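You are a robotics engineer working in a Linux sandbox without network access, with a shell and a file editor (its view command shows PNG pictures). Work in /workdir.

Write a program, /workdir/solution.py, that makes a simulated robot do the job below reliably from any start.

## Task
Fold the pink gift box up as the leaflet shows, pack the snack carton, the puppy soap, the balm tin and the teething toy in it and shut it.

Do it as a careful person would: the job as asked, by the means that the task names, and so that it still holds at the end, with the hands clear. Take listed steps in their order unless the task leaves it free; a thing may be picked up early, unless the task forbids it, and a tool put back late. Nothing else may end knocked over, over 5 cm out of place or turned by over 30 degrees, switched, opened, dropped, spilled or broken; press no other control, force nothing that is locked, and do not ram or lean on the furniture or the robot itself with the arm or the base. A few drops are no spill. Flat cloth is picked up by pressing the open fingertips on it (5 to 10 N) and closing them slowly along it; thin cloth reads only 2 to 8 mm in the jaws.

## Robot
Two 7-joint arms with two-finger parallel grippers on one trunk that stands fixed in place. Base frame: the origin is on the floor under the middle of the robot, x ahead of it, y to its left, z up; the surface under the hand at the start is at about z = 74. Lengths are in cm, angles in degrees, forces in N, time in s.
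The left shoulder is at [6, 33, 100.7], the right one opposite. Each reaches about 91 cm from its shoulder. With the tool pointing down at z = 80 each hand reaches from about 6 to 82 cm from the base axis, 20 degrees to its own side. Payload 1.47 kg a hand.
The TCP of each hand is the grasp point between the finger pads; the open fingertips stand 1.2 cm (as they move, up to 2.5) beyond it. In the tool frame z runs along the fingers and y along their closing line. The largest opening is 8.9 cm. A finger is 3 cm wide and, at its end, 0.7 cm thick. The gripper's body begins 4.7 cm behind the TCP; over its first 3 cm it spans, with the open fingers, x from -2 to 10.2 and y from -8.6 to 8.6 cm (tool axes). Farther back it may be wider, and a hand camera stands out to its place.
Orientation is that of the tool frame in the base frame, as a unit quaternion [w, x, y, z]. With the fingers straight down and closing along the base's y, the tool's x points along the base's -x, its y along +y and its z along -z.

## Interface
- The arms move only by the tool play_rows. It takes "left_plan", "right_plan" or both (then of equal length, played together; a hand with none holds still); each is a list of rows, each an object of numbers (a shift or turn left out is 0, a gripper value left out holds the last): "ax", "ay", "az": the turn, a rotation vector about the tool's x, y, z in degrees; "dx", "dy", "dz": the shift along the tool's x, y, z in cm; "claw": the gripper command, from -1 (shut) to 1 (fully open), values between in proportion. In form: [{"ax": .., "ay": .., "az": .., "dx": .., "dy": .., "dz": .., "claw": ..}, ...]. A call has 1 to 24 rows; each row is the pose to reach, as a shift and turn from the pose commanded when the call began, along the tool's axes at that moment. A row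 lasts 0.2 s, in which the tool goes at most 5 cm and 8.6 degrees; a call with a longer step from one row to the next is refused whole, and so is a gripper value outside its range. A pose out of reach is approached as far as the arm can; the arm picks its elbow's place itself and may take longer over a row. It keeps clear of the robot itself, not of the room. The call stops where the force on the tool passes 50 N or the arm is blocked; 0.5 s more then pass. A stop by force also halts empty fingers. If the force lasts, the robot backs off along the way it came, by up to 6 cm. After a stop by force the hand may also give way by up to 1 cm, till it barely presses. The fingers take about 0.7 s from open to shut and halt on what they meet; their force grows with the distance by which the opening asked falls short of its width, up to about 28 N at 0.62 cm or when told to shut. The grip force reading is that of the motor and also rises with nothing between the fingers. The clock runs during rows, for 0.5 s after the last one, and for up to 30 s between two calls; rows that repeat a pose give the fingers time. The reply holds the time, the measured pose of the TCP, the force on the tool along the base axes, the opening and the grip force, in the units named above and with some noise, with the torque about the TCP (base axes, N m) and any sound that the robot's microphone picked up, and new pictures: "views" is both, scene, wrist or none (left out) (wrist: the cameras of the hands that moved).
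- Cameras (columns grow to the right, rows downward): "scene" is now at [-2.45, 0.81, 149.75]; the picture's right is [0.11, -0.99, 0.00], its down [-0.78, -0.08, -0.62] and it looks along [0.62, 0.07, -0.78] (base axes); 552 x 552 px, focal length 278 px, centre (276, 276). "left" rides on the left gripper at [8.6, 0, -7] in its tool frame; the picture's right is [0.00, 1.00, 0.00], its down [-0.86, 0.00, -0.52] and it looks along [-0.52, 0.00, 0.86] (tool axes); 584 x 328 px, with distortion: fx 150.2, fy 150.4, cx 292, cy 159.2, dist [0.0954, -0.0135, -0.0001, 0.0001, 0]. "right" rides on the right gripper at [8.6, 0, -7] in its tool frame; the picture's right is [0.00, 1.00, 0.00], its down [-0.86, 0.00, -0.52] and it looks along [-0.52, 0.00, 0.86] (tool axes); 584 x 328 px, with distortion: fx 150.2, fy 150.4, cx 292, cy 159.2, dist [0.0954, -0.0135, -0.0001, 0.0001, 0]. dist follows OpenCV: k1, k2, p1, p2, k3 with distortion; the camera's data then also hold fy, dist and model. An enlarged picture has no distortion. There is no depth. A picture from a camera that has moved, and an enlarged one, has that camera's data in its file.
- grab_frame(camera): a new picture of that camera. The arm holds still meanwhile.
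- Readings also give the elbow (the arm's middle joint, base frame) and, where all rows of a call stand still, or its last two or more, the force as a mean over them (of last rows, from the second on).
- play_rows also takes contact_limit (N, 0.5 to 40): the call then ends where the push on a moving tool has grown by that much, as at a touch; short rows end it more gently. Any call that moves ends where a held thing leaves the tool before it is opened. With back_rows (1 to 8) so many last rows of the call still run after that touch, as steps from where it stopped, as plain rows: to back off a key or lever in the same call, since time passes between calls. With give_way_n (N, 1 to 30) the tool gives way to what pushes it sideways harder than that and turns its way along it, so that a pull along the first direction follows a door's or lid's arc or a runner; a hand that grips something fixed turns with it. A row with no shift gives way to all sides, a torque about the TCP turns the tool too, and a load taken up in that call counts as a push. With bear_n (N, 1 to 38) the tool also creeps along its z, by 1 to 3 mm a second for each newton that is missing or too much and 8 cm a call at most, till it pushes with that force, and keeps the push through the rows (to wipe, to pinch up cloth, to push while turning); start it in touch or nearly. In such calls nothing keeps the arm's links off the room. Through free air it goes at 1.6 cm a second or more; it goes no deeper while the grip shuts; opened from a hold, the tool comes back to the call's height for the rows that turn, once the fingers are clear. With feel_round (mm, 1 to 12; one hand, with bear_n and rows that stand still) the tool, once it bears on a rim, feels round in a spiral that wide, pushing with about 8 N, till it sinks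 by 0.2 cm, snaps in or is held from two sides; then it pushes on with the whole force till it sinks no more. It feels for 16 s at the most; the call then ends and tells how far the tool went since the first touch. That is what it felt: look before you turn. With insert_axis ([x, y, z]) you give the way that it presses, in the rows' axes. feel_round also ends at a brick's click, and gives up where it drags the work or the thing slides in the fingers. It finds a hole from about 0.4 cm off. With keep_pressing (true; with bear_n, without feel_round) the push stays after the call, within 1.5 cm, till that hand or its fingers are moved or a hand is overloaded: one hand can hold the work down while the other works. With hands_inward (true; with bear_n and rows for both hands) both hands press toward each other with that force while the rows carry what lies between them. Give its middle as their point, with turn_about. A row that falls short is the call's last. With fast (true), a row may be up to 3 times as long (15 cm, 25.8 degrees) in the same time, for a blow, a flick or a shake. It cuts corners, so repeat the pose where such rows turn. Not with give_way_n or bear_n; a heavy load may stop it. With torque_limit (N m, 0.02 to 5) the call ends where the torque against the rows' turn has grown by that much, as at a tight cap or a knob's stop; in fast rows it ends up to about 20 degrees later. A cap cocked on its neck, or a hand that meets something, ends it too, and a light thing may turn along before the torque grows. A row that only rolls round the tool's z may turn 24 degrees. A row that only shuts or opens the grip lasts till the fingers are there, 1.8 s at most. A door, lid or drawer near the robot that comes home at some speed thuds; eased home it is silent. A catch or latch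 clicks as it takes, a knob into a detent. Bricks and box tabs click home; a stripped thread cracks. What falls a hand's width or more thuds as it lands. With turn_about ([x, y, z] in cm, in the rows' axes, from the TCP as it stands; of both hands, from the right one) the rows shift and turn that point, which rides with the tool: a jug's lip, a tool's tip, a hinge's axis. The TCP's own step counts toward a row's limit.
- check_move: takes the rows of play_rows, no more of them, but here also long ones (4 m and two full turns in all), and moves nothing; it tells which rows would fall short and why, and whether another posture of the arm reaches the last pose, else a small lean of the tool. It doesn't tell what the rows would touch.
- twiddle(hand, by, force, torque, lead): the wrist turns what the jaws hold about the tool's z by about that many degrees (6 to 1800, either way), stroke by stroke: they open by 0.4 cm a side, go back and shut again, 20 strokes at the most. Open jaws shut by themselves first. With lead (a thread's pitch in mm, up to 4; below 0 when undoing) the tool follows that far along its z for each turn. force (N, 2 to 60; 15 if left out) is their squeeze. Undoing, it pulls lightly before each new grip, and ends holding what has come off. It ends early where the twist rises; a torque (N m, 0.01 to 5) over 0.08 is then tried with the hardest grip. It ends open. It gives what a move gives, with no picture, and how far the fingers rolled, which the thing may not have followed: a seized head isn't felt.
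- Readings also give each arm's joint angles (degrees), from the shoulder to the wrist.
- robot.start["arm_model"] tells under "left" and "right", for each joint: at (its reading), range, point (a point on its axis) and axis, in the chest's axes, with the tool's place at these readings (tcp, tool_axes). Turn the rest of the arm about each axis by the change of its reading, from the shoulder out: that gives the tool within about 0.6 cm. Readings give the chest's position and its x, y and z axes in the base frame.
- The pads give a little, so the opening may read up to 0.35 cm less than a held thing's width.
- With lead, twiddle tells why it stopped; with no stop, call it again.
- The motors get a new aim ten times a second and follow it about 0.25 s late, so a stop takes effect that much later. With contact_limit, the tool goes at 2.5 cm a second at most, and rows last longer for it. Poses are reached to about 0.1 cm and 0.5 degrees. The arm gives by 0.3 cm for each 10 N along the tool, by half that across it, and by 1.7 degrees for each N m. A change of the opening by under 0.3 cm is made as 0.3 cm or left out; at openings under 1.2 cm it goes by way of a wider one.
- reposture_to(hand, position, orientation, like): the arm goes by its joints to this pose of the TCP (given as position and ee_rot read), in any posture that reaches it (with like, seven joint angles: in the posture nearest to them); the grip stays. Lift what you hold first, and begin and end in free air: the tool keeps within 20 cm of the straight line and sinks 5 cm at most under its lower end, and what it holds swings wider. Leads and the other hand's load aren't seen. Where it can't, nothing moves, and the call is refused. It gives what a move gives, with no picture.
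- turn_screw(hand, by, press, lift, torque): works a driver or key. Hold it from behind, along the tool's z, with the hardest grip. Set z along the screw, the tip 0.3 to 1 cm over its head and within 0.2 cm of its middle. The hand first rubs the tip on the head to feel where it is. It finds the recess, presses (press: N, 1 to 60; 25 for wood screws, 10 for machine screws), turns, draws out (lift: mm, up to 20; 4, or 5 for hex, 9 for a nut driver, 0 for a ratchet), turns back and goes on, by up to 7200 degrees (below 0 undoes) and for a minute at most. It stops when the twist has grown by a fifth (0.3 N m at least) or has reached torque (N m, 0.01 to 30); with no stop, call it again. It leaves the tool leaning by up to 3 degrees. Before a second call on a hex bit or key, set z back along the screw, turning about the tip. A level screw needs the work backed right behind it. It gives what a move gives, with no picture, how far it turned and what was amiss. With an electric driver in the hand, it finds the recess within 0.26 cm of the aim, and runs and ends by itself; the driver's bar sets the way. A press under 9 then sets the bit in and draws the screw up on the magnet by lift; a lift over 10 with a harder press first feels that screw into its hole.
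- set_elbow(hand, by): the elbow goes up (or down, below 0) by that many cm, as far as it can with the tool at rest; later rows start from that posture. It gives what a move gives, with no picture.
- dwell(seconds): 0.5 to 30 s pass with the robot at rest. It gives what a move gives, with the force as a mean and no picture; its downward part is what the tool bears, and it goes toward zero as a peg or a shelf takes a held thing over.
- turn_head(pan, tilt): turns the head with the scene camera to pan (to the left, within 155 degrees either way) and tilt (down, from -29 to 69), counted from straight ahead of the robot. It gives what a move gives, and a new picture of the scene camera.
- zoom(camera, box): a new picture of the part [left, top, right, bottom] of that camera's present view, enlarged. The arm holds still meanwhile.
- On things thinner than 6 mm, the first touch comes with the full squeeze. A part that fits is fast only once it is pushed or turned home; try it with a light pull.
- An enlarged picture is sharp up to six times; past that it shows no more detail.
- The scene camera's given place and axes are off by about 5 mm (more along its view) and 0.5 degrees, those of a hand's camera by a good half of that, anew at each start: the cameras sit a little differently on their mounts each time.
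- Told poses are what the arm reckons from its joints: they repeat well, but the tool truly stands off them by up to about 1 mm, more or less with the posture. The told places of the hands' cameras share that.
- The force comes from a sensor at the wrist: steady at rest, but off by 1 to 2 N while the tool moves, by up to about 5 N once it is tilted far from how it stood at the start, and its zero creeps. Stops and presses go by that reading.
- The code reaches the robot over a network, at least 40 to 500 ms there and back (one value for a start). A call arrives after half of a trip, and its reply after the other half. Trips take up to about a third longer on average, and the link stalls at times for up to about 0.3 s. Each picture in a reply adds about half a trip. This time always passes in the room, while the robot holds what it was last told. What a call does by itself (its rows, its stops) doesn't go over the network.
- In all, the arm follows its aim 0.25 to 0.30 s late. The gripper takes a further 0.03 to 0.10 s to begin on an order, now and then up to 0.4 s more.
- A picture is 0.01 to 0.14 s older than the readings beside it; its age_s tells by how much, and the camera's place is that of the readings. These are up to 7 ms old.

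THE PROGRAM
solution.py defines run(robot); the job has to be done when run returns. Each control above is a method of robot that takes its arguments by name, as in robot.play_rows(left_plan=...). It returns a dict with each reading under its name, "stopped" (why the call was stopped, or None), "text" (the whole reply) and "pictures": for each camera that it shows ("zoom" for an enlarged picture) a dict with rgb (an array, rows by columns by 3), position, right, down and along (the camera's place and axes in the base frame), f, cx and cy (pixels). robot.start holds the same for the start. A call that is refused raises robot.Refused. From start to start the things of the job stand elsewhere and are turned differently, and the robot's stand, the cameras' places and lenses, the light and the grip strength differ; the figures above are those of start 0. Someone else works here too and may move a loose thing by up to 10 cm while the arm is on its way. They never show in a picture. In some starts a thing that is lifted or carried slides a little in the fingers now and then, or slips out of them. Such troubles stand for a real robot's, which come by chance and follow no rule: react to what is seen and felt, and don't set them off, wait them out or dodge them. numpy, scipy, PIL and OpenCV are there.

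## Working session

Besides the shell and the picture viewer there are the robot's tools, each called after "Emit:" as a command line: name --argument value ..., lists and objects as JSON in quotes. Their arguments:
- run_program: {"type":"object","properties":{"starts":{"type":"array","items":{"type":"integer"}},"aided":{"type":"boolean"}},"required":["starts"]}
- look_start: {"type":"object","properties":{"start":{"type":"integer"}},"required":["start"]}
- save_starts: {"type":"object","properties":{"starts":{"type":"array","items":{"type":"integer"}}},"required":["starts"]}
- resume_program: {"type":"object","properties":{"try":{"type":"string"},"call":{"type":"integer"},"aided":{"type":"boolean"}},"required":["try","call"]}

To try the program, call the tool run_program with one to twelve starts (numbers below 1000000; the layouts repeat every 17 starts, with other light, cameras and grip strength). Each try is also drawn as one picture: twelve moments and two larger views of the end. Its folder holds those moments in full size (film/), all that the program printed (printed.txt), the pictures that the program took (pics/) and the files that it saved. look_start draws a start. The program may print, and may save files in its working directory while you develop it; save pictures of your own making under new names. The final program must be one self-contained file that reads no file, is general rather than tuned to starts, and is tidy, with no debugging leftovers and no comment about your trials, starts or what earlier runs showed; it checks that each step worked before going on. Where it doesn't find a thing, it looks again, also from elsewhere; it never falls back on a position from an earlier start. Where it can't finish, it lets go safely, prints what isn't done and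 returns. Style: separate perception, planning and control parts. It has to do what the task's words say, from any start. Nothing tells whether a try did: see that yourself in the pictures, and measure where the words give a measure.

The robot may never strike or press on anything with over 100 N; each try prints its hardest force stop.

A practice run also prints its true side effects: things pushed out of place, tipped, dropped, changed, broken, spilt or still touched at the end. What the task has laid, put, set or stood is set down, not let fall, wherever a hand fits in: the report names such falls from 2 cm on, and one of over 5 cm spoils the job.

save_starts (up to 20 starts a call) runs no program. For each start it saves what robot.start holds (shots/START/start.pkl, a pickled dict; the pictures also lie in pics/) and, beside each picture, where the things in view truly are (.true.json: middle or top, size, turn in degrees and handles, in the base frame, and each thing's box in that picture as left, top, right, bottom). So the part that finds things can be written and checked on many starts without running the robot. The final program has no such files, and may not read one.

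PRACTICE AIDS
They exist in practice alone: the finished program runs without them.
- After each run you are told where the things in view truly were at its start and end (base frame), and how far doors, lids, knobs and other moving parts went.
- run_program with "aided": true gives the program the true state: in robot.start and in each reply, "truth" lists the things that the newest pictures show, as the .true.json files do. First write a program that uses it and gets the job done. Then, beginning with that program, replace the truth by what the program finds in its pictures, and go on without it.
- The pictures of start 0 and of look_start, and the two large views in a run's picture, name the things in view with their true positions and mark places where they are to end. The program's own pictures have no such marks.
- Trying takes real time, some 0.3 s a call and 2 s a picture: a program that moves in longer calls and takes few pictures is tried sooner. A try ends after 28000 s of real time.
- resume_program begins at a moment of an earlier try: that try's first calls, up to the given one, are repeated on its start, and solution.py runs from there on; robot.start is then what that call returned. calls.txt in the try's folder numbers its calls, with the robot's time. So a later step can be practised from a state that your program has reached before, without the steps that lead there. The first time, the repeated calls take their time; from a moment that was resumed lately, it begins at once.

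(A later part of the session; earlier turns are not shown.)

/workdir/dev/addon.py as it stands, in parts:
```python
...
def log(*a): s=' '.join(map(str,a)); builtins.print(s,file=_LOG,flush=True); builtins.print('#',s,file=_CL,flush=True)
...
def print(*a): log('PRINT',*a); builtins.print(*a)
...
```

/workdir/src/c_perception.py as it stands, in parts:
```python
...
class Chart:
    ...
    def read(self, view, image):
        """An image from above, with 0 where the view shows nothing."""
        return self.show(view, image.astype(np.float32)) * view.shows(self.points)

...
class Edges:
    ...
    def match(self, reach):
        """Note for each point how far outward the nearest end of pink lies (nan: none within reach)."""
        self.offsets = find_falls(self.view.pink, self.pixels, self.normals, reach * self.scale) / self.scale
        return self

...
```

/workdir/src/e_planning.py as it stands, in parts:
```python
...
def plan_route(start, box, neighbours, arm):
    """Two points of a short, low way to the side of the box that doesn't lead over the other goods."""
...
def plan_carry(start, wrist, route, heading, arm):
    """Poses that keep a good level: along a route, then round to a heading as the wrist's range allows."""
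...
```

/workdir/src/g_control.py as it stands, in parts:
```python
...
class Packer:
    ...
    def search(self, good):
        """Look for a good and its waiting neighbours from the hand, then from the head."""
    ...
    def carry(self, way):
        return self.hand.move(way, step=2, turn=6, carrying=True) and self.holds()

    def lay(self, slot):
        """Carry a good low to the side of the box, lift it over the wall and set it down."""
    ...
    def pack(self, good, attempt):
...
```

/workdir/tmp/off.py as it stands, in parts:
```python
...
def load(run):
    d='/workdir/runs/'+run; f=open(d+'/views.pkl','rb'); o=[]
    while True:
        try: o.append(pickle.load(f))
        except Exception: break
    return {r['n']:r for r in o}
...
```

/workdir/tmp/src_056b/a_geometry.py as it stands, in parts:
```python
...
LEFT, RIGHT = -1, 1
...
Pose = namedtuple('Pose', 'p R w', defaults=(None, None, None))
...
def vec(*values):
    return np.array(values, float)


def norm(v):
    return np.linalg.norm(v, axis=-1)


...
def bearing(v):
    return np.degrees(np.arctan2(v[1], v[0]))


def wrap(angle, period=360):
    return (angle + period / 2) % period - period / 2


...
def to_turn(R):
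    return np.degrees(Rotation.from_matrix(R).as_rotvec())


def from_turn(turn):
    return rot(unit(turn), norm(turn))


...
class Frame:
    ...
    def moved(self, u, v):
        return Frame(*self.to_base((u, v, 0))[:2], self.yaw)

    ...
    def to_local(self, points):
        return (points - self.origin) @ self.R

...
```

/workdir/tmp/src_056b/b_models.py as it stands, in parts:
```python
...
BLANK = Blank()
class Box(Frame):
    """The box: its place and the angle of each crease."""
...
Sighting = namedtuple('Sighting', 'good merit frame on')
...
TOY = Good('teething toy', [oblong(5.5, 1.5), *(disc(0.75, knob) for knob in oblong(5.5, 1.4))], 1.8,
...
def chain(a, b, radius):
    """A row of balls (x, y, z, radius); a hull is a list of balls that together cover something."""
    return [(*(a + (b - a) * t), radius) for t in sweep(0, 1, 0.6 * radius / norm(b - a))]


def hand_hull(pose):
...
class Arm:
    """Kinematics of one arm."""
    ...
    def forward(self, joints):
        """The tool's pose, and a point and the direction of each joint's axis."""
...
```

```bash
cd /workdir && cat src/e_planning.py
```

```text
# ======================================================================================================
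# Planning: where the box is worked on, and the hands' poses for each fold, in the box frame
# ======================================================================================================

EDGE_TO_MIDDLE = 2.0
DRAG_POINT, TURN_PER_CM = vec(0, 6, 0), 1.5
LID_HINGE = vec(0, HALF_WIDTH, WALL + HALF_CARD)
FLAP_AT_REST, WING_AT_REST, FLAP_ENTERS = 48, 95, 70


def plan_work_place(edge, clutter):
    """Where the blank juts over the table's edge as near to the right arm as the clutter allows."""
    room = np.vstack([BLANK.rim, [(23.5, v, 0) for v in range(-6, 4)]])
    places = [edge.moved(u, EDGE_TO_MIDDLE) for u in np.arange(2, -6.1, -0.5)]
    return max(places, key=lambda place: min(2.5, clutter.distance(place.to_base(room)).min()))


def plan_slide(start, goal, edge, clutter):
    """The next place on the blank's way to the goal, round the clutter.

    Under two fingertips the blank only turns while it also slides, so a wide turn needs a detour.
    """
    first, last, turn = start.to_base(DRAG_POINT), goal.to_base(DRAG_POINT), wrap(goal.yaw - start.yaw)

    def frame(point, turned):
        return Frame(*(point - rot(Z, start.yaw + turned) @ DRAG_POINT)[:2], start.yaw + turned)

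    def route(spot, rate):
        out, back = norm(spot - first), norm(last - spot)
        midway = np.clip(turn * out / (out + back + 1e-6), -rate * out, rate * out)
        final = midway + np.clip(turn - midway, -TURN_PER_CM * back, TURN_PER_CM * back)
        frames = [frame(first + (spot - first) * t, midway * t) for t in (0.25, 0.5, 0.75, 1)]
        frames += [frame(spot + (last - spot) * t, midway + (final - midway) * t) for t in (0.3, 0.6, 0.9)]
        gaps = clutter.distance(np.array([each.to_base(BLANK.rim[::4]) for each in frames])).min(axis=1)
        cost = (out + 1.1 * back + np.interp(abs(turn - final), [0.6, 1.2, 180], [0, 15, 550])
                + 8 * (np.maximum(0, 2.5 - gaps) ** 2).sum())
        part = min(1, 12 / (out + 1e-6))
        return cost, frame(first + (spot - first) * part, midway * part)

    spots = [edge.to_base((u, v, 0)) for u in range(-12, 5, 4) for v in range(8, 21, 4)]
    routes = [route(spot, rate) for spot in spots if norm(spot - first) > 3 for rate in (TURN_PER_CM, 0)]
    return min(routes + [route(last, TURN_PER_CM)], key=lambda found: found[0])[1]


def leaning(toward_u, toward_v, camera):
    """Fingers down with the camera at a bearing, then the hand leant toward u and v by these angles."""
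    upright = rot(Z, camera) @ np.diag([1.0, -1, -1])
    return from_turn(vec(-toward_v, toward_u, 0)) @ upright


def outward(side):
    return 90 - 90 * side


def tips_at(point, R, w=0, spot=(0, 0, 0)):
    """The pose that puts a spot of the hand, counted from between the fingertips, at a point."""
    return Pose(vec(*point) - R @ (vec(*spot) + tip_depth(w) * Z), R, w)


def touching_spot(R, corners, normal, softness=0.03):
    """Where the corners first meet a face with this normal."""
    height = corners @ R.T @ normal
    return np.average(corners, axis=0, weights=np.exp((height.min() - height) / softness))


def tips_against(point, normal, R):
    """Shut fingertips that touch a panel over a point of its middle plane."""
    return tips_at(point + normal * (HALF_CARD - (tip_corners() @ R.T @ normal).min()), R)


def holding_pose(side, u, v, w=0):
    R = leaning(side * 25, 0, outward(side))
    return tips_at((side * u, v, 0.5), R, w, touching_spot(R, tip_corners(w), Z))


def back_lift_pose(box, angle, aside=0):
    """Left fingertips behind the far end of the lid, with the back wall at an angle.

    The fingers lie flat, or the card would slide off them; for a far box the hand swings toward the robot.
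    """
    up, behind = vec(0, cos(angle), sin(angle)), vec(0, sin(angle), -cos(angle))
    swing = np.interp(box.origin[0], [47, 53], [0, 8]) * np.interp(angle, [30, 60], [1, 0])
    R = rot(Z, swing) @ leaning(-np.interp(angle, [8, 16, 35, 65, 120], [56, 71, 71, 55, 35]), 0, 90)
    return tips_against(vec(-5.5 - aside, HALF_WIDTH, HALF_CARD) + 19.2 * up, behind, R)


def back_press_pose(angle, radius=4.6):
    """Left fingertips on the outside of the back wall."""
    up, behind = vec(0, cos(angle), sin(angle)), vec(0, sin(angle), -cos(angle))
    R = leaning(-20, np.interp(angle, [80, 95, 110, 120, 150], [45, 33, 18, 8, 0]), 90)
    point = vec(-4.5, HALF_WIDTH, HALF_CARD) + radius * up + HALF_CARD * behind
    return tips_at(point, R, 0, touching_spot(R, tip_corners(), behind))


def front_wall_pose(angle):
    """The side of the right fingers on the outside of the front wall."""
    up, before = vec(0, -cos(angle), sin(angle)), vec(0, -sin(angle), -cos(angle))
    lean, overlap = np.interp(angle, [40, 120], [38, 28]), np.interp(angle, [0, 25, 50], [2.0, 1.5, 1.1])
    slant = max(0, 90 - lean - angle)
    point = (vec(5, -HALF_WIDTH, HALF_CARD) + up * (5.75 - overlap * cos(slant))
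             + before * (HALF_CARD + overlap * sin(slant)))
    return tips_at(point, leaning(0, -lean, 90), 0, (1.5, 0, 0))


def back_ear_pose(side, angle):
    """Shut fingertips low on the outside of a back ear."""
    along, normal = vec(side * cos(angle), -sin(angle), 0), vec(side * sin(angle), cos(angle), 0)
    R = leaning(side * np.interp(angle, [0, 90, 115, 160], [30, 35, 27, 5]),
                np.interp(angle, [0, 40, 90, 115, 160], [15, 10, -10, -17, -25]), outward(side))
    radius = np.interp(angle, [40, 90], [4.8, 3.9])
    pose = tips_against(vec(side * EAR_HINGE, HALF_WIDTH, 0) + radius * along, normal, R)
    return shifted(pose, 0, 0, 0.6 - (tip_corners() @ R[2]).min())


def front_ear_pose(side, angle):
    """One finger on the outside of a front ear and the other before the front wall, to pinch both."""
    along, normal = vec(side * cos(angle), sin(angle), 0), vec(side * sin(angle), -cos(angle), 0)
    R = leaning(side * np.interp(angle, [0, 60, 120], [18, 12, 3]), np.interp(angle, [20, 90], [-7, 0]),
                outward(side))
    finger = np.sign(R[1, 1])
    corners = tip_corners(0, [finger])
    tip = 3.6 * along - R @ touching_spot(R, corners, normal, 0.35)
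    tip += normal * (HALF_CARD - ((tip + corners @ R.T) @ normal).min())
    w = max(tip[1] + HALF_CARD + np.interp(angle, [95, 125], [1.8, 0]), 1.3)
    point = (side * EAR_HINGE + tip[0], tip[1] - HALF_WIDTH, np.interp(angle, [90, 125], [0.7, 2.0]))
    return tips_at(point, R, w, (0, finger * w / 2, 0))


def side_wall_top(side, v, raised):
    return vec(side * (HALF_LENGTH + WALL * cos(raised)), v, HALF_CARD + WALL * sin(raised))


def side_roll_pose(side, v, raised, rolled, lean, radius=None, lean_v=0, w=4.5, top=None):
    """The inner finger on the inner wall, which is rolled by an angle against the raised outer wall.

    With no radius the finger's back pushes the panel's free edge; with no opening the outer finger
    rests on the outer wall.
    """
    def direction(angle):
        return vec(side * cos(angle), 0, sin(angle))

    if top is None:
        top = (np.interp(rolled, [0, 30, 115, 180], [0, 16, 105, 90]) if raised > 45
               else np.interp(rolled, [0, 30, 180], [0, 16, 170]))
    R = leaning(side * lean, lean_v, 90)
    finger = -side * np.sign(R[0, 1])
    crest, normal = side_wall_top(side, v, raised), direction(raised + rolled - 90)
    if radius is not None:
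        spot = touching_spot(R, tip_corners(0, [finger]), normal, 0.05)
    elif raised + rolled + lean < 90:
        radius, spot = 5.57, vec(0, finger * 1.25, -2.2)
    else:
        radius, spot = 4.27, vec(0, finger * 1.25, -0.9)
    tip = (crest + WALL_TOP * direction(raised + top) + radius * direction(raised + rolled)
           + HALF_CARD * normal - R @ spot)
    tip[1] = v
    if w is None:
        w = max((tip - crest) @ (finger * R[:, 1]) + HALF_CARD, 0.5)
    return tips_at(tip, R, w, (0, finger * w / 2, 0))


def side_raise_pose(side, v, raised, lean, lean_v):
    """The outer finger's pad under the top of the outer wall."""
    R = leaning(side * lean, lean_v, 90)
    return tips_at(side_wall_top(side, v, raised), R, 4.5, (0, side * np.sign(R[0, 1]) * 2.1, -1.2))


def side_pinch_pose(side):
    return tips_at((side * 8.5, -2, 3.2), leaning(0, -15, 90), 3)


def front_pinch_pose(side):
    return tips_at((side * 3.2, -HALF_WIDTH, 3.3), leaning(side * 8, 0, outward(side)), 2.4)


def with_lid(box, pose):
    """A pose planned for an upright lid, moved to where the lid stands."""
    turn = rot(X, box['back'] + box['lid'] - 90)
    hinge = vec(0, HALF_WIDTH + WALL * cos(box['back']), LID_HINGE[2])
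    return Pose(hinge + turn @ (pose.p - LID_HINGE), turn @ pose.R, pose.w)


def flap_pose(angle, w=0):
    """The right hand gripping the tuck flap from its side."""
    turn = rot(X, angle)
    point = LID_HINGE + LID_LENGTH * Z + turn @ vec(4.2, 0, 2.4)
    return tips_at(point, turn @ leaning(70, 0, 0))._replace(w=w)


def wing_pose(side, angle):
    """One pad on the outside of a wing and the other behind the lid, to pinch both."""
    R = leaning(side * 45, 0, outward(side))
    hinge = vec(side * WING_HINGE, HALF_WIDTH - np.interp(angle, [0, 30, 70, 110], [0, 0.6, 0.6, 0]), 13.2)
    radius = np.interp(angle, [0, 60, 110, 170], [3.6, 4.1, 4.1, 3.2])
    point = hinge + radius * vec(side * cos(angle), -sin(angle), 0)
    w = max(HALF_WIDTH + HALF_CARD - point[1] + np.interp(angle, [100, 130], [1.2, 0]), 1.3) * (angle < 170)
    return tips_at(point, R, w, (-1.4, -np.sign(R[1, 1]) * w / 2, 0))


def lid_grip_pose(lid, flap, lean, w=None, gap=0.1, radius=3.2):
    """The left hand astride the lid's front crease: one finger bends the flap in, one is on the lid."""
    R = leaning(-5, -lean, 180)
    finger = -np.sign(R[1, 1])
    crease = LID_HINGE + rot(X, lid) @ vec(3, 0, LID_LENGTH)
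    _, flap_normal, flap_along = rot(X, lid + flap).T
    tip = crease + radius * flap_along
    tip += flap_normal * (HALF_CARD - (tip_corners(0, [finger]) @ R.T @ flap_normal).min())
    if w is None:
        lid_normal = rot(X, lid) @ Y
        w = (HALF_CARD + gap - (tip - crease) @ lid_normal) / (-finger * R[:, 1] @ lid_normal)
    return tips_at(tip, R, w, (0, finger * w / 2, 0))


def lid_press_pose(lid):
    """The rear finger of the left hand on top of the lid, the other one well before the front wall."""
    R = leaning(-5, -13, 180)
    return tips_at(LID_HINGE + rot(X, lid) @ vec(3, HALF_CARD, 6.4), R, 8.6, (0, 4.3 * np.sign(R[1, 1]), 0))


def backstop_pose():
    """Right fingertips behind the back wall."""
    R = leaning(48, 14, 90)
    return tips_at((4, HALF_WIDTH + HALF_CARD, 2.3), R, 0, touching_spot(R, tip_corners(), Y))


# Where each good lies in the box: one layer, clear of the lid's wings and flap. The jaws close along u,
# at the bearing 'across' in the good's own frame (None: any). The hand pitches toward its camera, away
# from the open lid, and rolls away from the nearer side wall.
Slot = namedtuple('Slot', 'u v across width pitch roll')
SLOTS = {CARTON.name: Slot(3.3, 1.9, 90, 4.2, 22, -7), SOAP.name: Slot(-3.2, 3.4, 0, 6, 25, 10),
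         TIN.name: Slot(-3.9, -1.2, None, 4.4, 14, 12), TOY.name: Slot(2.7, -3.5, 0, 7, 5, -9)}
BESIDE_BOX, LAYING_WRIST, JAW_PLAY = vec(26, -2, 0), -130, 1.6


def grip_pose(camera, w, pitch, roll):
    """The hand round a good that touches the ground at the origin."""
    R = rot(Z, camera) @ rot(-X, roll) @ leaning(pitch, 0, 0)
    return tips_at((0.45 - (tip_corners(w) @ R[2]).min()) * Z, R, w)


def laying_pose(slot):
    return shifted(grip_pose(-90, slot.width, slot.pitch, slot.roll), slot.u, slot.v, 2 * HALF_CARD)


def fingers_clear(grip, neighbours):
    """Whether the opened fingers get down beside the neighbouring goods."""
    w = min(OPEN, grip.w + JAW_PLAY)
    corners = grip.p + (tip_corners(w) + tip_depth(w) * Z) @ grip.R.T
    return all(cv2.pointPolygonTest(part.astype(np.float32), corner[:2], True) < -0.3
               for other in neighbours for corner in other.frame.to_local(corners)
               for part in other.good.parts)


def plan_grip(slot, place, neighbours, arm):
    """The most regular free grip on a good that the arm reaches, also from above; None if there is none."""
    reach = bearing(place.origin - arm.points[0]) - place.yaw
    cameras = reach + np.arange(80, 231, 30) if slot.across is None else [slot.across + 90, slot.across - 90]

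    def oddness(choice):
        camera, twist, pitch, roll = choice
        wrist = np.interp((camera + twist - reach) % 360, [0, 100, 130, 155, 180, 220], [4, 3, 0, 0, 14, 5])
        return abs(twist) + 0.5 * abs(pitch) + 1.5 * abs(roll) + wrist

    choices = itertools.product(cameras, (0, -8, 8), (0, -10, 10, 20, 28), (0, -7, 7, -14, 14))
    for camera, twist, pitch, roll in sorted(choices, key=oddness):
        grip = place.pose_to_base(grip_pose(camera + twist, slot.width, slot.pitch + pitch, roll))
        free = not slot.width or fingers_clear(grip, neighbours)
        if free and arm.reaches(shifted(grip, 0, 0, 7)) and arm.reaches(grip):
            return grip
    return None


def plan_pull(point, neighbours, box):
    """A short pull that takes a good away from its neighbours, and toward the side of the box."""
    def room(pull):
        nearest = min((norm(point + pull - other.frame.origin) for other in neighbours), default=0)
        return min(nearest, 11) - 0.2 * norm(point + pull - box.to_base(BESIDE_BOX + 5 * Y))

    return max((vec(*step, 0) for step in disc(3.5)), key=room)


def plan_room(box, grip):
    """How far the box has to go to the left for the hand to get down to a grip."""
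    points = box.carry(BLANK.points, BLANK.owners)[::3, None]
    balls = np.vstack([hand_hull(shifted(grip, 0, 0, height)._replace(w=OPEN)) for height in (0, 7, 14)])

    def gap(shift):
        return min(0.5, (norm(points - shift * box.R[:, 0] - balls[:, :3]) - balls[:, 3]).min())

    return max(range(0, 15, 2), key=gap)


def plan_route(start, box, neighbours, arm):
    """Two points of a short, low way to the side of the box that doesn't lead over the other goods."""
    def cost(via):
        way = np.vstack([np.linspace(end, via, int(norm(via - end)) + 1) for end in (start.p, goal)])
        gaps = np.array([norm((way - other.frame.origin)[:, :2]) for other in neighbours])
        return norm(via - start.p) + norm(goal - via) + np.maximum(0, 7 - gaps).sum()

    height = max(start.p[2] - TABLE, 6.3)
    goal = box.to_base(BESIDE_BOX + height * Z)
    detours = box.to_base(list(itertools.product(range(25, 44, 2), range(0, 36, 2), [height])))
    in_reach = norm(detours - arm.points[0]) < norm(start.p - arm.points[0])
    return min([(start.p + goal) / 2, *detours[in_reach]], key=cost), goal


def plan_carry(start, wrist, route, heading, arm):
    """Poses that keep a good level: along a route, then round to a heading as the wrist's range allows."""
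    swerve, swing = (bearing(point - arm.points[0]) - bearing(start.p - arm.points[0]) for point in route)
    roughly = wrist - LAYING_WRIST
    turn = roughly + wrap(heading - bearing(np.cross(Z, start.R[:, 1])) - swing - roughly)
    turning = [Pose(route[1], rot(Z, swing + angle) @ start.R) for angle in sweep(turn / 4, turn, 30)]
    return [Pose(route[0], rot(Z, swerve + turn / 8) @ start.R), *turning]
```

```bash
cd /workdir && cat src/b_models.py; cat dev/addon.py
```

```text
# ======================================================================================================
# Models: the box, the goods, the hands and the arms
# ======================================================================================================

HALF_CARD = 0.13
HALF_LENGTH, HALF_WIDTH = 8.83, 5.9
WALL, WALL_TOP, LID_LENGTH = 5.82, 0.66, 11.43
EAR_HINGE, WING_HINGE = 8.48, 7.75
SIDE_PARTS = ('outer', 'top', 'inner')

Panel = namedtuple('Panel', 'parent hinge axis outline')


def cut_blank():
    """The panels of the flat blank, parents first; a positive fold angle lifts a panel."""
    def both_halves(half):
        return half + [(-u, v) for u, v in half[::-1]]

    panels = {
        'floor': Panel(None, None, None, both_halves([(8.83, -5.9), (8.83, 5.9)])),
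        'front': Panel('floor', -5.9 * Y, -X, both_halves(
            [(0.4, -10.6), (0.9, -11.0), (1.1, -11.65), (8.48, -11.65), (8.48, -5.9)])),
        'back': Panel('floor', 5.9 * Y, X, both_halves([(8.48, 5.9), (8.48, 11.73)])),
        'lid': Panel('back', 11.73 * Y, X, both_halves([(7.75, 11.73), (7.75, 23.16)])),
        'flap': Panel('lid', 23.16 * Y, X, both_halves(
            [(7.25, 23.16), (7.25, 26.0), (6.95, 27.15), (6.1, 28.0), (4.95, 28.3)])),
    }
    ear = [(8.48, 6.05), (13.7, 6.1), (14, 6.45), (14, 9.85), (11.5, 11.25), (8.48, 11.45)]
    right_half = (
        ('front ear', 'front', [(u, -v) for u, v in ear[::-1]]),
        ('back ear', 'back', ear),
        ('outer', 'floor', [(8.83, -6), (14.65, -6), (14.65, 6), (8.83, 6)]),
        ('top', '{} outer', [(14.65, -5.65), (15.31, -5.62), (15.31, 5.62), (14.65, 5.65)]),
        ('inner', '{} top', [(15.31, -5.62), (20.9, -5.3), (20.9, 5.3), (15.31, 5.62)]),
        ('wing', 'lid', [(7.75, 12), (8.9, 12.15), (9.9, 12.8), (11.2, 14.4), (12.6, 16.8),
                         (12.6, 20.75), (7.75, 22.35)]),
    )
    for side, (name, parent, outline) in itertools.product(HAND, right_half):
        panels[f'{HAND[side]} {name}'] = Panel(parent.format(HAND[side]), side * outline[0][0] * X,
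                                               -side * Y, [(side * u, v) for u, v in outline[::side]])
    return panels


class Blank:
    """The blank's panels, a map of them, and points along their edges."""

    CELL, REACH = 0.04, 30

    def __init__(self):
        self.panels = cut_blank()
        self.names = list(self.panels)
        self.map = np.zeros([round(2 * self.REACH / self.CELL)] * 2, np.uint8)
        edges = []
        for index, panel in enumerate(self.panels.values()):
            corners = np.array(panel.outline, float)
            cv2.fillPoly(self.map, [self._cells(corners)], index + 1)
            for a, b in zip(corners, np.roll(corners, -1, axis=0)):
                count, (du, dv) = int(norm(b - a) / 0.4), unit(b - a)
                edges += [(*(a + (b - a) * (i + 0.5) / count), 0, dv, -du, 0, index) for i in range(count)]
        edges = np.array(edges)
        self.points, self.normals, self.owners = edges[:, :3], edges[:, 3:6], edges[:, 6].astype(int)
        parents = np.array([self.names.index(p.parent or 'floor') for p in self.panels.values()] + [-1])
        beyond = self.panel_at(self.points + 0.1 * self.normals)
        self.is_cut = (parents[self.owners] != beyond) & (parents[beyond] != self.owners)
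        self.rim = self.points[beyond < 0]

    def _cells(self, points):
        cells = np.round((points[:, :2] + self.REACH) / self.CELL)
        return np.clip(cells, 0, len(self.map) - 1).astype(np.int32)

    def panel_at(self, points):
        """Index of the panel at each point of the flat blank, or -1."""
        cells = self._cells(points)
        return self.map[cells[:, 1], cells[:, 0]].astype(int) - 1

    def carried_by(self, name):
        """Indices of a panel and of all that hang on it."""
        children = [child for child, panel in self.panels.items() if panel.parent == name]
        return [self.names.index(name)] + [i for child in children for i in self.carried_by(child)]


BLANK = Blank()


class Box(Frame):
    """The box: its place and the angle of each crease."""

    def __init__(self, state):
        super().__init__(state['x'], state['y'], state['yaw'])
        self.state = {**dict.fromkeys(BLANK.names[1:], 0.0), **state}
        frames = {'floor': (self.R, self.origin + HALF_CARD * Z)}
        for name in BLANK.names[1:]:
            panel = BLANK.panels[name]
            R, offset = frames[panel.parent]
            folded = R @ rot(panel.axis, self[name])
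            frames[name] = (folded, offset + (R - folded) @ panel.hinge)
        self.panel_R, self.panel_offset = map(np.array, zip(*frames.values()))

    def __getitem__(self, name):
        return self.state[name]

    def changed(self, changes):
        return Box({**self.state, **changes})

    def loose_creases(self):
        """The creases that may spring: those of panels off the table, but for the sides."""
        lifted = {i for name in ('front', 'back') if abs(self[name]) > 2 for i in BLANK.carried_by(name)}
        return [BLANK.names[i] for i in sorted(lifted)]

    def turn(self, directions, owners):
        return np.einsum('nij,nj->ni', self.panel_R[owners], directions)

    def carry(self, points, owners):
        """Where points of the flat blank are now."""
        return self.turn(points, owners) + self.panel_offset[owners]

    def outlines(self):
        return [np.array(panel.outline) @ R[:, :2].T + offset
                for panel, R, offset in zip(BLANK.panels.values(), self.panel_R, self.panel_offset)]

    def depth(self, eye, rays):
        """How far each ray goes till it meets card."""
        nearest = np.full(len(rays), np.inf)
        for index, (R, offset) in enumerate(zip(self.panel_R, self.panel_offset)):
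            start, along = (eye - offset) @ R, rays @ R
            length = (np.sign(start[2]) * HALF_CARD - start[2]) / (along[:, 2] + 1e-9)
            hit = (length > 0) & (BLANK.panel_at(start + along * length[:, None]) == index)
            nearest[hit] = np.minimum(nearest, length)[hit]
        return nearest


# Goods are prisms over convex parts. Their colour is a range of hues and a least vividness, in the shade
# and in the light; a labelled one also has white parts, and parts of a pale hue where the light glares.
Good = namedtuple('Good', 'name parts height hues vividness labelled pale_hue')
Sighting = namedtuple('Sighting', 'good merit frame on')
SURFACES = {'table': TABLE, 'board': TABLE + 0.8, 'box': TABLE + 2 * HALF_CARD}


def oblong(length, width):
    return np.array([(1, 1), (-1, 1), (-1, -1), (1, -1)]) * (length / 2, width / 2)


def disc(radius, centre=(0, 0)):
    return np.array([(cos(angle), sin(angle)) for angle in range(0, 360, 15)]) * radius + centre


CARTON = Good('snack carton', [oblong(7, 4.2)], 2.0, (-72, -30), (0.36, 0.25), True, -27)
SOAP = Good('puppy soap', [oblong(6, 4)], 1.9, (-170, -100), (0.1, 0.1), True, -135)
TIN = Good('balm tin', [disc(2.2)], 1.8, (100, 170), (0.1, 0.1), True, 125)
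TOY = Good('teething toy', [oblong(5.5, 1.5), *(disc(0.75, knob) for knob in oblong(5.5, 1.4))], 1.8,
           (-95, -71), (0.33, 0.3), False, -80)

OPEN = 8.9
HAND_CAMERA = Pose(vec(8.6, 0, -7), np.column_stack([Y, vec(-0.855, 0, -0.519), vec(-0.519, 0, 0.855)]))


def tip_depth(w):
    """How far the fingertips stand beyond the TCP at an opening."""
    return np.sqrt(5.5 ** 2 - (w / 2 - 0.9) ** 2) - 3.0


def tip_corners(w=0, fingers=(1, -1)):
    """Corners of the fingertips and of the plates on their backs, from the point between the tips."""
    corners = ((1.4, 0, 0.12), (1.4, 0.66, 0), (0.75, 1.25, 0.9))
    return np.array([(sx * x, finger * (w / 2 + y), -z)
                     for finger in fingers for sx in (-1, 1) for x, y, z in corners])


def chain(a, b, radius):
    """A row of balls (x, y, z, radius); a hull is a list of balls that together cover something."""
    return [(*(a + (b - a) * t), radius) for t in sweep(0, 1, 0.6 * radius / norm(b - a))]


def hand_hull(pose):
    def on_hand(*point):
        return pose.p + pose.R @ vec(*point)

    balls = [(*on_hand(0, 0, -9), 6), (*on_hand(-4.4, 0, -10), 3.2)]
    balls += chain(on_hand(9, 0, -8.3), on_hand(3.5, 0, -12.5), 2.5)
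    for finger in (1, -1):
        root = on_hand(0, finger * (pose.w / 2 + 0.8), -2)
        balls += chain(on_hand(0, finger * (pose.w / 2 + 0.3), 1.4), root, 2.1)
        balls += chain(root, on_hand(0, finger * (pose.w / 2 + 4), -5.5), 2.1)
    return balls


class Arm:
    """Kinematics of one arm."""

    def __init__(self, side, model, chest):
        self.side, self.zero, self.limits = side, np.array(model['at']), np.array(model['range'])
        self.points, self.axes = np.array(model['point']) + chest, unit(np.array(model['axis']))
        self.tcp = np.array(model['tcp']) + chest
        self.tool = Rotation.from_matrix(np.array(model['tool_axes']).T).as_matrix()

    def forward(self, joints):
        """The tool's pose, and a point and the direction of each joint's axis."""
        R, offset, points, axes = np.eye(3), np.zeros(3), [], []
        turns = Rotation.from_rotvec(self.axes * np.radians(joints - self.zero)[:, None]).as_matrix()
        for point, axis, turn in zip(self.points, self.axes, turns):
            points.append(R @ point + offset)
            axes.append(R @ axis)
            R, offset = R @ turn, offset + R @ (point - turn @ point)
        return Pose(R @ self.tcp + offset, R @ self.tool), np.array(points), np.array(axes)

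    def solve(self, pose, joints, margin):
        """Joint angles near the given ones that reach a pose, or None."""
        for _ in range(40):
            tool, points, axes = self.forward(joints)
            error = np.r_[pose.p - tool.p, 30 * np.radians(to_turn(pose.R @ tool.R.T))]
            if norm(error) < 0.02:
                return joints
            J = np.vstack([np.cross(axes, tool.p - points).T, 30 * axes.T])
            step = np.degrees(J.T @ np.linalg.solve(J @ J.T + 4 * np.eye(6), error))
            step *= min(1, 20 / np.abs(step).max())
            joints = np.clip(joints + step, self.limits[:, 0] + margin, self.limits[:, 1] - margin)
        return None

    def _solutions(self, pose, elbows, wrists, margin):
        swing = self.side * bearing(pose.p - self.points[0])
        for q3, q5, q7 in itertools.product(elbows, wrists, (-120, 0, 120)):
            joints = self.solve(pose, vec(swing - 0.7 * q3, 35, q3, 100, q5, 70, q7), margin)
            if joints is not None:
                yield joints

    def reaches(self, pose):
        """Whether the arm gets to a pose with its elbow up and with play left in the wrist."""
        return any(abs(q[2]) < 40 and abs(q[6]) < 170 for q in self._solutions(pose, (-10,), (0,), 0))

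    def posture(self, pose):
        """Joint angles for a pose, with the elbow up and slightly out and far from the limits, or None."""
        def strain(q):
            return (0.5 * abs(q[2] + 20) + 0.1 * abs(q[4]) + 3 * max(0, 15 - q[5]) + max(0, -20 - q[1])
                    + max(0, abs(q[6]) - 100) + max(0, abs(q[0]) - 140))

        return min(self._solutions(pose, (0, -40, 40), (0, -70, 70), 4), key=strain, default=None)

    def forearm_hull(self, joints):
        tool, points, _ = self.forward(joints)
        return chain(points[3], points[5], 7) + chain(points[5], tool.p - 9 * tool.R[:, 2], 6)




# ---------------- dev add-on
import inspect, pickle, builtins, traceback, time
np.set_printoptions(precision=2, suppress=True, linewidth=200)
_LOG=open('log.txt','w'); _CL=open('detail.txt','w'); _PK=open('views.pkl','wb')
def log(*a): s=' '.join(map(str,a)); builtins.print(s,file=_LOG,flush=True); builtins.print('#',s,file=_CL,flush=True)
class D: n=0; T={}; A={}; bench=None; view=None; CLOSE=False
_NM={'front wall':'front','back wall':'back','lid':'lid','tuck flap':'flap'}
for s_ in('right','left'):
    for a_,b_ in(('front ear',)*2,('back ear',)*2,('outer wall','outer'),('wall top','top'),('inner wall','inner'),('lid wing','wing')): _NM[s_+' '+a_]=s_+' '+b_
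def short(n): return n if ' ' not in n else n[0].upper()+''.join(w[0] for w in n.split()[1:])
def caller():
    f=inspect.currentframe(); o=[]
    while f:
        if type(f.f_locals.get('self')).__name__ in('Bench','Folder','Packer','Closer') and f.f_code.co_name not in('move','shift','run','<lambda>','_track','roll','<genexpr>'): o.append(f.f_code.co_name)
        f=f.f_back
    return '.'.join(o[::-1])
_call0=Link.call
def _call(self,control,**k):
    try: r=_call0(self,control,**k)
    except self.robot.Refused as e: D.n+=1; log(D.n,caller(),'REFUSED',str(e)[:200]); raise
    D.n+=1; ch=[]
    if control=='zoom': D.pic=r['pictures']['zoom']
    for t in r.get('truth') or []:
        o=D.T.get(t['name']); D.T[t['name']]=t
        if 'now' in t:
            n=_NM[t['name'][14:]]
            if abs(t['now']-D.A.get(n,0))>1.4: ch.append('%s=%.0f'%(short(n),t['now'])); D.A[n]=t['now']
        elif o and 'centre' in t and (norm(vec(*o['centre'])-t['centre'])>.11 or o.get('tilt')!=t.get('tilt')): ch.append('%s(%s,%s,%s y%d t%s)'%(t['name'].split()[-1],*t['centre'],t['yaw'],t.get('tilt')))
    skip=('stops so far','t:','left_','right_','chest','head pan','left joints allow','right joints allow')
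    ex=' | '.join(l for l in r['text'].split('\n') if l and not l.startswith(skip)) if control!='zoom' else ''
    ex=ex.replace("the force on the tool changed by as much as was asked; the commanded pose now lies on the row's line, as far along as the tool got",'TOUCH').replace('; the commanded pose is now the measured one','')
    h='left' if 'left_plan' in k else 'right' if 'right_plan' in k else k.get('hand')
    if control!='zoom': builtins.print(D.n,caller(),*([h[0].upper(),'F%.0f,%.0f,%.0f'%tuple(r[h+'_ft_force']),'w%.2f'%r[h+'_width']] if h else [control]),*ch,*(['|'+','.join('%d'%q for q in r[h+'_joint angles'])] if h else []),file=_CL,flush=True)
    if ex: log(D.n,caller(),ex[:150])
    return r
Link.call=_call
_move0=Hand.move
def _move(self,way,*a,**k):
    way=list(way); goal=self._rows(way,4,7.5)[-1]; ok=_move0(self,way,*a,**k); e=norm(self.pose().p-goal.p); er=norm(to_turn(self.pose().R.T@goal.R))
    if ok and 'bear_n' not in k and (e>1.2 or er>5): log(D.n,caller(),self.name,'SHORT %.1f cm %.0f deg'%(e,er),self.reading('joint angles').round())
    return ok
Hand.move=_move
_look0=Link.look
def _look(self,name,*a,**k):
    v=D.view=_look0(self,name,*a,**k); b=D.bench
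    pickle.dump(dict(pic={**D.pic,'rgb':cv2.imencode('.jpg',D.pic['rgb'],[cv2.IMWRITE_JPEG_QUALITY,96,cv2.IMWRITE_JPEG_SAMPLING_FACTOR,cv2.IMWRITE_JPEG_SAMPLING_FACTOR_444])[1]},n=D.n,who=caller(),name=name,hull=v.hull,cams={n:dict(c.__dict__) for n,c in self.cameras.items()},state=b and b.box and b.box.state,edge=b and b.edge and b.edge.place(),work=b and b.work and b.work.place(),truth=dict(D.T),hands={s:tuple(h.pose()) for s,h in self.hands.items()}),_PK); _PK.flush()
    return v
Link.look=_look
def boxerr(box):
    t=D.T.get('pink gift box')
    return 'e(%.2f %.2f %.1f)'%(*(box.origin[:2]-t['centre'][:2]),wrap(box.yaw-t['yaw'])) if t else ''
_track0=Bench.track
def _track(self,*u,**k):
    b=_track0(self,*u,**k); w=self.work or b; tr={_NM[n[14:]]:t['now'] for n,t in D.T.items() if 'now' in t}
    an=['%s=%.0f%s'%(short(n),b[n],'/%.0f'%tr[n] if n in tr else '') for n in BLANK.names[1:] if n in u or (n in tr and abs(tr[n]-b[n])>5 and n in b.loose_creases())]
    if D.CLOSE and u and 'ear' in u[0]:
        v=D.view; self.link.look('scene',b.outlines()[BLANK.names.index(u[0])],7); D.view=v
    log(D.n,caller(),'%.1f %.1f %.1f'%(*w.to_local(b.origin)[:2],wrap(b.yaw-w.yaw)),boxerr(b),'%.2f'%_ag0(b,D.view),*an)
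    return b
Bench.track=_track
_init0=Bench.__init__
def _init(self,*a): _init0(self,*a); D.bench=self
Bench.__init__=_init
_ag0=agreement
def agreement(box,view):
    a=_ag0(box,view)
    if a<.8: log(D.n,caller(),'NOFIT',view.camera.name,'%.2f'%a,boxerr(box))
    return a
_survey0=Bench.survey
def _survey(self):
    _survey0(self); log('edge %.1f %.1f work'%(self.edge.origin[0],self.edge.yaw),self.work.origin[:2],boxerr(self.box))
    cv2.imwrite('clutter.png',np.clip(self.clutter.distances*40,0,255).astype(np.uint8)[::-1,::-1])
Bench.survey=_survey
def print(*a): log('PRINT',*a); builtins.print(*a)
def guarded(f):
    def run(robot):
        try: f(robot)
        except Exception: log(traceback.format_exc()[-900:])
        log('END calls',D.n,'t',D.bench and D.bench.link.readings['t'])
    return run
_fg0=find_good
def find_good(good,view,*a):
    g=_fg0(good,view,*a); t=D.T.get(good.name)
    log(D.n,caller(),good.name.split()[1],*([g.on,D.bench.box.to_local(g.frame.origin)[:2]]+(['e',g.frame.origin[:2]-t['centre'][:2],'%.0f'%wrap(g.frame.yaw-t['yaw'],180)] if t else []) if g else ['NOT FOUND']))
    return g
_holds0=Packer.holds
def _holds(self): builtins.print('   grip',self.hand.reading('gripper_force'),self.hand.pose().w,file=_CL); return _holds0(self)
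Packer.holds=_holds
```

```bash
cd /workdir && cat > tmp/carry.py <<'E'
import sys,glob,re,pickle,numpy as np
sys.path.insert(0,'/workdir')
src=''.join(open(f).read() for f in sorted(glob.glob('/workdir/src/*.py')))
exec(src)
st=pickle.load(open('/workdir/shots/0/start.pkl','rb'))
arm=Arm(RIGHT,st['arm_model']['right'],vec(*st['chest position']))
def views(r):
    f=open(r+'/views.pkl','rb')
    while 1:
        try: yield pickle.load(f)
        except EOFError: return
def cases(pats):
  for pat in pats:
    for r in sorted(glob.glob('/workdir/runs/%s*'%pat)):
        L=open(r+'/detail.txt').read().split('\n'); V=[(v['n'],v['state']) for v in views(r)]
        L=[l for l in L if re.match(r'\d+ ',l)]
        for a,b in zip(L,L[1:]):
            if ' pack.lay R' in a and ' pack.lay.carry R' in b and re.search(r'(carton|soap|tin|toy)\(',a):
                n=int(a.split()[0]); q=np.array(a.split('|')[1].split(','),float)+0.
                q+=np.sign(q)*.5
                w=float(re.search(r' w([\d.]+)',a)[1])
                box=Box([s for m,s in V if m<=n][-1])
                yield r[-11:],n,re.search(r'(carton|soap|tin|toy)\(',a)[1],arm.forward(q)[0]._replace(w=w),q,box
def between(way):
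    out=[]
    for a,b in zip(way,way[1:]):
        sw=to_turn(a.R.T@b.R)
        for t in np.linspace(0,1,8): out.append(Pose(a.p+(b.p-a.p)*t,a.R@from_turn(sw*t),way[0].w))
    return out
def gap(box,poses,wrist=False):
    pts=box.carry(BLANK.points,BLANK.owners)[::2,None]
    balls=np.vstack([chain(p.p-9*p.R[:,2],p.p-24*p.R[:,2],6) if wrist else hand_hull(p) for p in poses])
    return (norm(pts-balls[:,:3])-balls[:,3]).min()
if __name__=='__main__':
    t,pts,ax=arm.forward(arm.zero); print((pts-t.p)@t.R)
    for r,n,g,s,q,box in cases(sys.argv[1:]):
        route=plan_route(s,box,[],arm); way=[s]+plan_carry(s,q[6],route,box.yaw-90,arm)
        g1,g2,g3=gap(box,between(way[:3])),gap(box,between([way[2]._replace(w=s.w)]+way[2:])),gap(box,between(way),1)
        if min(g1,g2,g3)<3: print(r,n,g,box.to_local(s.p).round(1),'cam %.0f'%wrap(bearing(np.cross(Z,s.R[:,1]))-box.yaw),'tilt %.0f'%np.degrees(np.arccos(-s.R[2,2])),'gaps way %.1f turn %.1f wrist %.1f'%(g1,g2,g3))
E
python3 tmp/carry.py 053 054 055 056 059
```

```text
[[ 3.80245770e+01 -1.86397121e+01  5.61715039e+00]
 [ 3.80245770e+01 -1.86397121e+01  5.61715039e+00]
 [ 3.85019186e+01 -2.83381549e+01 -2.20208480e+01]
 [ 3.42208329e+01 -2.54971937e+01 -2.30939951e+01]
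 [ 5.87413841e+00 -4.82917149e+00 -2.46791673e+01]
 [ 5.87413841e+00 -4.82917149e+00 -2.46791673e+01]
 [ 3.03532206e-03 -4.49895581e-03 -1.49800291e+01]]
055_start31 276 soap [32.4 13.4  5.9] cam 58 tilt 36 gaps way 5.2 turn 1.8 wrist 1.7
056_start34 254 soap [35.5 15.2  6.6] cam -38 tilt 25 gaps way 7.6 turn 1.6 wrist 4.8
056_start34 300 toy [17.9 25.8  5.9] cam -35 tilt 25 gaps way 6.9 turn 1.7 wrist 4.8
056_start35 270 soap [27.1 21.3  6.2] cam -71 tilt 25 gaps way 9.0 turn 1.6 wrist 4.6
056_start42 216 carton [23.8 15.1  6.4] cam 138 tilt 22 gaps way -0.7 turn 4.7 wrist 2.7
056_start42 237 soap [21.9  5.6  6.2] cam -127 tilt 25 gaps way 0.9 turn 7.0 wrist 1.7
056_start43 261 carton [31.5 21.3  6.7] cam 116 tilt 12 gaps way 2.0 turn 3.5 wrist 6.9
056_start43 326 toy [20.9 14.9  5.3] cam -145 tilt 5 gaps way -0.9 turn 5.8 wrist 3.8
056_start44 249 soap [42.2  1.8  6.3] cam 93 tilt 26 gaps way 1.8 turn 1.8 wrist 4.4
056_start49 283 carton [31.3 29.4  6.8] cam 5 tilt 33 gaps way 6.6 turn 1.7 wrist 2.8
056_start56 218 carton [37.8 12.6  6.8] cam 111 tilt 22 gaps way 2.1 turn 3.0 wrist 5.7
056_start63 219 carton [23.6 17.1  6.4] cam 119 tilt 12 gaps way 1.2 turn 3.5 wrist 5.0
056_start63 256 soap [26.3  9.7  6.2] cam -148 tilt 25 gaps way 2.3 turn 6.5 wrist 3.7
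059_start37 218 carton [39.5 20.1  6.2] cam 98 tilt 12 gaps way 2.7 turn 2.9 wrist 7.5
059_start37 283 toy [25.6 17.6  6. ] cam -163 tilt 5 gaps way 1.9 turn 6.0 wrist 6.6
059_start38 233 carton [27.5 23.2  7.6] cam -152 tilt 22 gaps way 2.7 turn 7.3 wrist 5.5
059_start38 320 soap [35.8 18.   6.1] cam -54 tilt 24 gaps way 8.6 turn 1.6 wrist 4.7
059_start38 403 toy [26.8 33.9  6.1] cam -53 tilt 25 gaps way 8.3 turn 1.6 wrist 4.6
059_start45 220 carton [31.6 23.4  6.7] cam -18 tilt 22 gaps way 7.3 turn 1.6 wrist 5.4
059_start48 218 carton [31.1 18.9  6.2] cam 143 tilt 23 gaps way 1.1 turn 4.8 wrist 4.6
059_start52 260 soap [27.4 22.   7. ] cam -71 tilt 25 gaps way 9.2 turn 1.5 wrist 5.0
059_start58 224 carton [30.6 13.   6.2] cam 157 tilt 23 gaps way 1.6 turn 5.0 wrist 5.0
059_start60 230 carton [32.  22.3  7.2] cam 116 tilt 11 gaps way 2.1 turn 3.7 wrist 7.2
059_start60 308 toy [20.5 15.1  5.6] cam -145 tilt 5 gaps way -1.1 turn 5.9 wrist 3.7
059_start66 239 carton [30.8 29.   6.8] cam 5 tilt 23 gaps way 6.6 turn 1.7 wrist 5.5
059_start66 263 soap [24.4 34.4  6.6] cam -78 tilt 25 gaps way 9.3 turn 1.6 wrist 4.8
```

```bash
cd /workdir && cat >> tmp/carry.py <<'E'
def neigh(r,n,box):
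    out={}
    for l in open('/workdir/runs/%s/log.txt'%r):
        m=re.match(r'(\d+) pack.search (\w+) (\w+) \[\s*([-\d.]+)\s+([-\d.]+)',l)
        if m and int(m[1])<=n:
            out.setdefault(int(m[1]),[]).append((m[2],float(m[4]),float(m[5])))
    G=dict(carton=CARTON,soap=SOAP,tin=TIN,toy=TOY)
    last=max(out,key=lambda k:k+(len(out[k])>1)*12)
    return [(a,Sighting(G[a],1,box.moved(u,v),'board')) for a,u,v in out[last]]
E
cat > tmp/carry2.py <<'E'
import sys; sys.path.insert(0,'/workdir/tmp')
from carry import *
for r,n,g,s,q,box in cases(sys.argv[1:]):
    nb=[x for a,x in neigh(r,n,box) if a!=g]
    route=plan_route(s,box,nb,arm); way=[s]+plan_carry(s,q[6],route,box.yaw-90,arm)
    g1,g3=gap(box,between(way[:3])),gap(box,between(way),1)
    if min(g1,g3)<2: print(r,n,g,box.to_local(s.p).round(1),box.to_local(route[0]).round(1),'cam %.0f'%wrap(bearing(np.cross(Z,s.R[:,1]))-box.yaw),'gaps way %.1f wrist %.1f'%(g1,g3))
E
python3 tmp/carry2.py 055 056 059; grep -h "pack.lay -\|pack.lay [0-9-]" runs/056_start42/log.txt runs/056_start43/log.txt runs/059_start60/log.txt; cat src/a_geometry.py | sed -n 1,111p
```

```text
055_start31 276 soap [32.4 13.4  5.9] [33.   6.   6.3] cam 58 gaps way 5.2 wrist 1.7
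056_start35 248 carton [32.  16.6  7.6] [25.  14.   7.6] cam -168 gaps way -0.0 wrist 3.6
056_start40 221 carton [38.4 19.   6.5] [27.  16.   6.5] cam 166 gaps way 0.5 wrist 4.0
056_start42 237 soap [21.9  5.6  6.2] [23.9  1.8  6.2] cam -127 gaps way 0.9 wrist 1.7
056_start43 326 toy [20.9 14.9  5.3] [23.4  6.5  5.8] cam -145 gaps way -0.9 wrist 3.8
056_start44 249 soap [42.2  1.8  6.3] [34.1 -0.1  6.3] cam 93 gaps way 1.8 wrist 4.4
056_start63 219 carton [23.6 17.1  6.4] [27.  12.   6.4] cam 119 gaps way 1.7 wrist 6.2
059_start37 283 toy [25.6 17.6  6. ] [25.8  7.8  6.2] cam -163 gaps way 1.9 wrist 6.6
059_start50 218 carton [36.3 11.2  6.6] [25.   4.   6.6] cam 163 gaps way 0.7 wrist 2.8
059_start52 238 carton [31.4 16.1  6.6] [25.  14.   6.6] cam -168 gaps way -0.0 wrist 3.3
059_start58 224 carton [30.6 13.   6.2] [25.   8.   6.3] cam 157 gaps way -1.0 wrist 2.4
059_start60 308 toy [20.5 15.1  5.6] [23.2  6.5  5.9] cam -145 gaps way -1.1 wrist 3.7
219 pack.lay -0.2 0.0 -0.6 e(0.01 -0.02 -0.6) 0.99
239 pack.lay -0.2 0.0 -0.6 e(0.02 -0.02 -0.6) 0.99
259 pack.lay -0.2 0.0 -0.6 e(0.02 -0.04 -0.6) 0.99
279 pack.lay -0.2 0.0 -0.6 e(0.01 -0.04 -0.6) 0.99
264 pack.lay -0.0 -0.1 -0.2 e(0.02 0.03 -0.2) 0.99
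286 pack.lay -0.0 -0.1 -0.2 e(0.02 0.03 -0.2) 0.99
306 pack.lay -0.0 -0.1 -0.2 e(0.03 0.00 -0.2) 0.99
328 pack.lay -0.1 -1.3 -7.9 e(0.05 0.05 0.1) 0.99
233 pack.lay -0.2 0.0 -0.4 e(0.10 0.07 -0.4) 0.99
268 pack.lay -0.2 0.0 -0.5 e(0.11 0.09 -0.5) 0.99
288 pack.lay -0.2 0.0 -0.5 e(0.12 0.07 -0.5) 0.99
310 pack.lay -0.4 -0.8 -5.6 e(0.11 0.06 0.4) 0.99
"""Fold the pink gift box, pack the four goods into it and shut it.

The flat blank is slid to the table's edge, so that a finger gets under its panels. One hand then holds
it down while the other folds a crease well past its final angle, since card springs back. After each
step a jointed model of the box is fitted to a picture, which gives its place and checks the fold.

Parts: geometry, models, perception, planning, control. Lengths are in cm and angles in degrees.
The box frame (u, v, z) stands on the table under the middle of the box's floor; v points to the lid.
"""
import itertools
import re
from collections import namedtuple

import cv2
import numpy as np
from scipy.ndimage import map_coordinates
from scipy.spatial.transform import Rotation

# ======================================================================================================
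# Geometry
# ======================================================================================================

X, Y, Z = np.eye(3)
LEFT, RIGHT = -1, 1
HAND = {LEFT: 'left', RIGHT: 'right'}
TABLE = 74.0

# Place, rotation and opening of a hand; None keeps what there is.
Pose = namedtuple('Pose', 'p R w', defaults=(None, None, None))


class Unfinished(Exception):
    """A step can't be completed."""


def vec(*values):
    return np.array(values, float)


def norm(v):
    return np.linalg.norm(v, axis=-1)


def unit(v):
    return v / (norm(v)[..., None] + 1e-12)


def sin(angle):
    return np.sin(np.radians(angle))


def cos(angle):
    return np.cos(np.radians(angle))


def bearing(v):
    return np.degrees(np.arctan2(v[1], v[0]))


def wrap(angle, period=360):
    return (angle + period / 2) % period - period / 2


def sweep(first, last, step):
    """Values from first to last, both included, at most a step apart."""
    return np.linspace(first, last, int(np.ceil(abs(last - first) / step)) + 1)


def rot(axis, angle):
    x, y, z = axis
    cross = np.array([[0, -z, y], [z, 0, -x], [-y, x, 0]])
    return np.eye(3) + sin(angle) * cross + (1 - cos(angle)) * cross @ cross


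def to_turn(R):
    return np.degrees(Rotation.from_matrix(R).as_rotvec())


def from_turn(turn):
    return rot(unit(turn), norm(turn))


def shifted(pose, *by):
    return pose._replace(p=pose.p + vec(*by))


class Frame:
    """A place and heading on the table."""

    def __init__(self, x, y, yaw, z=TABLE):
        self.origin, self.yaw, self.R = vec(x, y, z), yaw, rot(Z, yaw)

    def place(self):
        return {'x': self.origin[0], 'y': self.origin[1], 'yaw': self.yaw}

    def moved(self, u, v):
        return Frame(*self.to_base((u, v, 0))[:2], self.yaw)

    def to_base(self, points):
        return self.origin + np.asarray(points, float) @ self.R.T

    def to_local(self, points):
        return (points - self.origin) @ self.R

    def pose_to_base(self, pose):
        return Pose(self.to_base(pose.p), self.R @ pose.R, pose.w)

    def pose_to_local(self, pose):
        return Pose(self.to_local(pose.p), self.R.T @ pose.R, pose.w)
```

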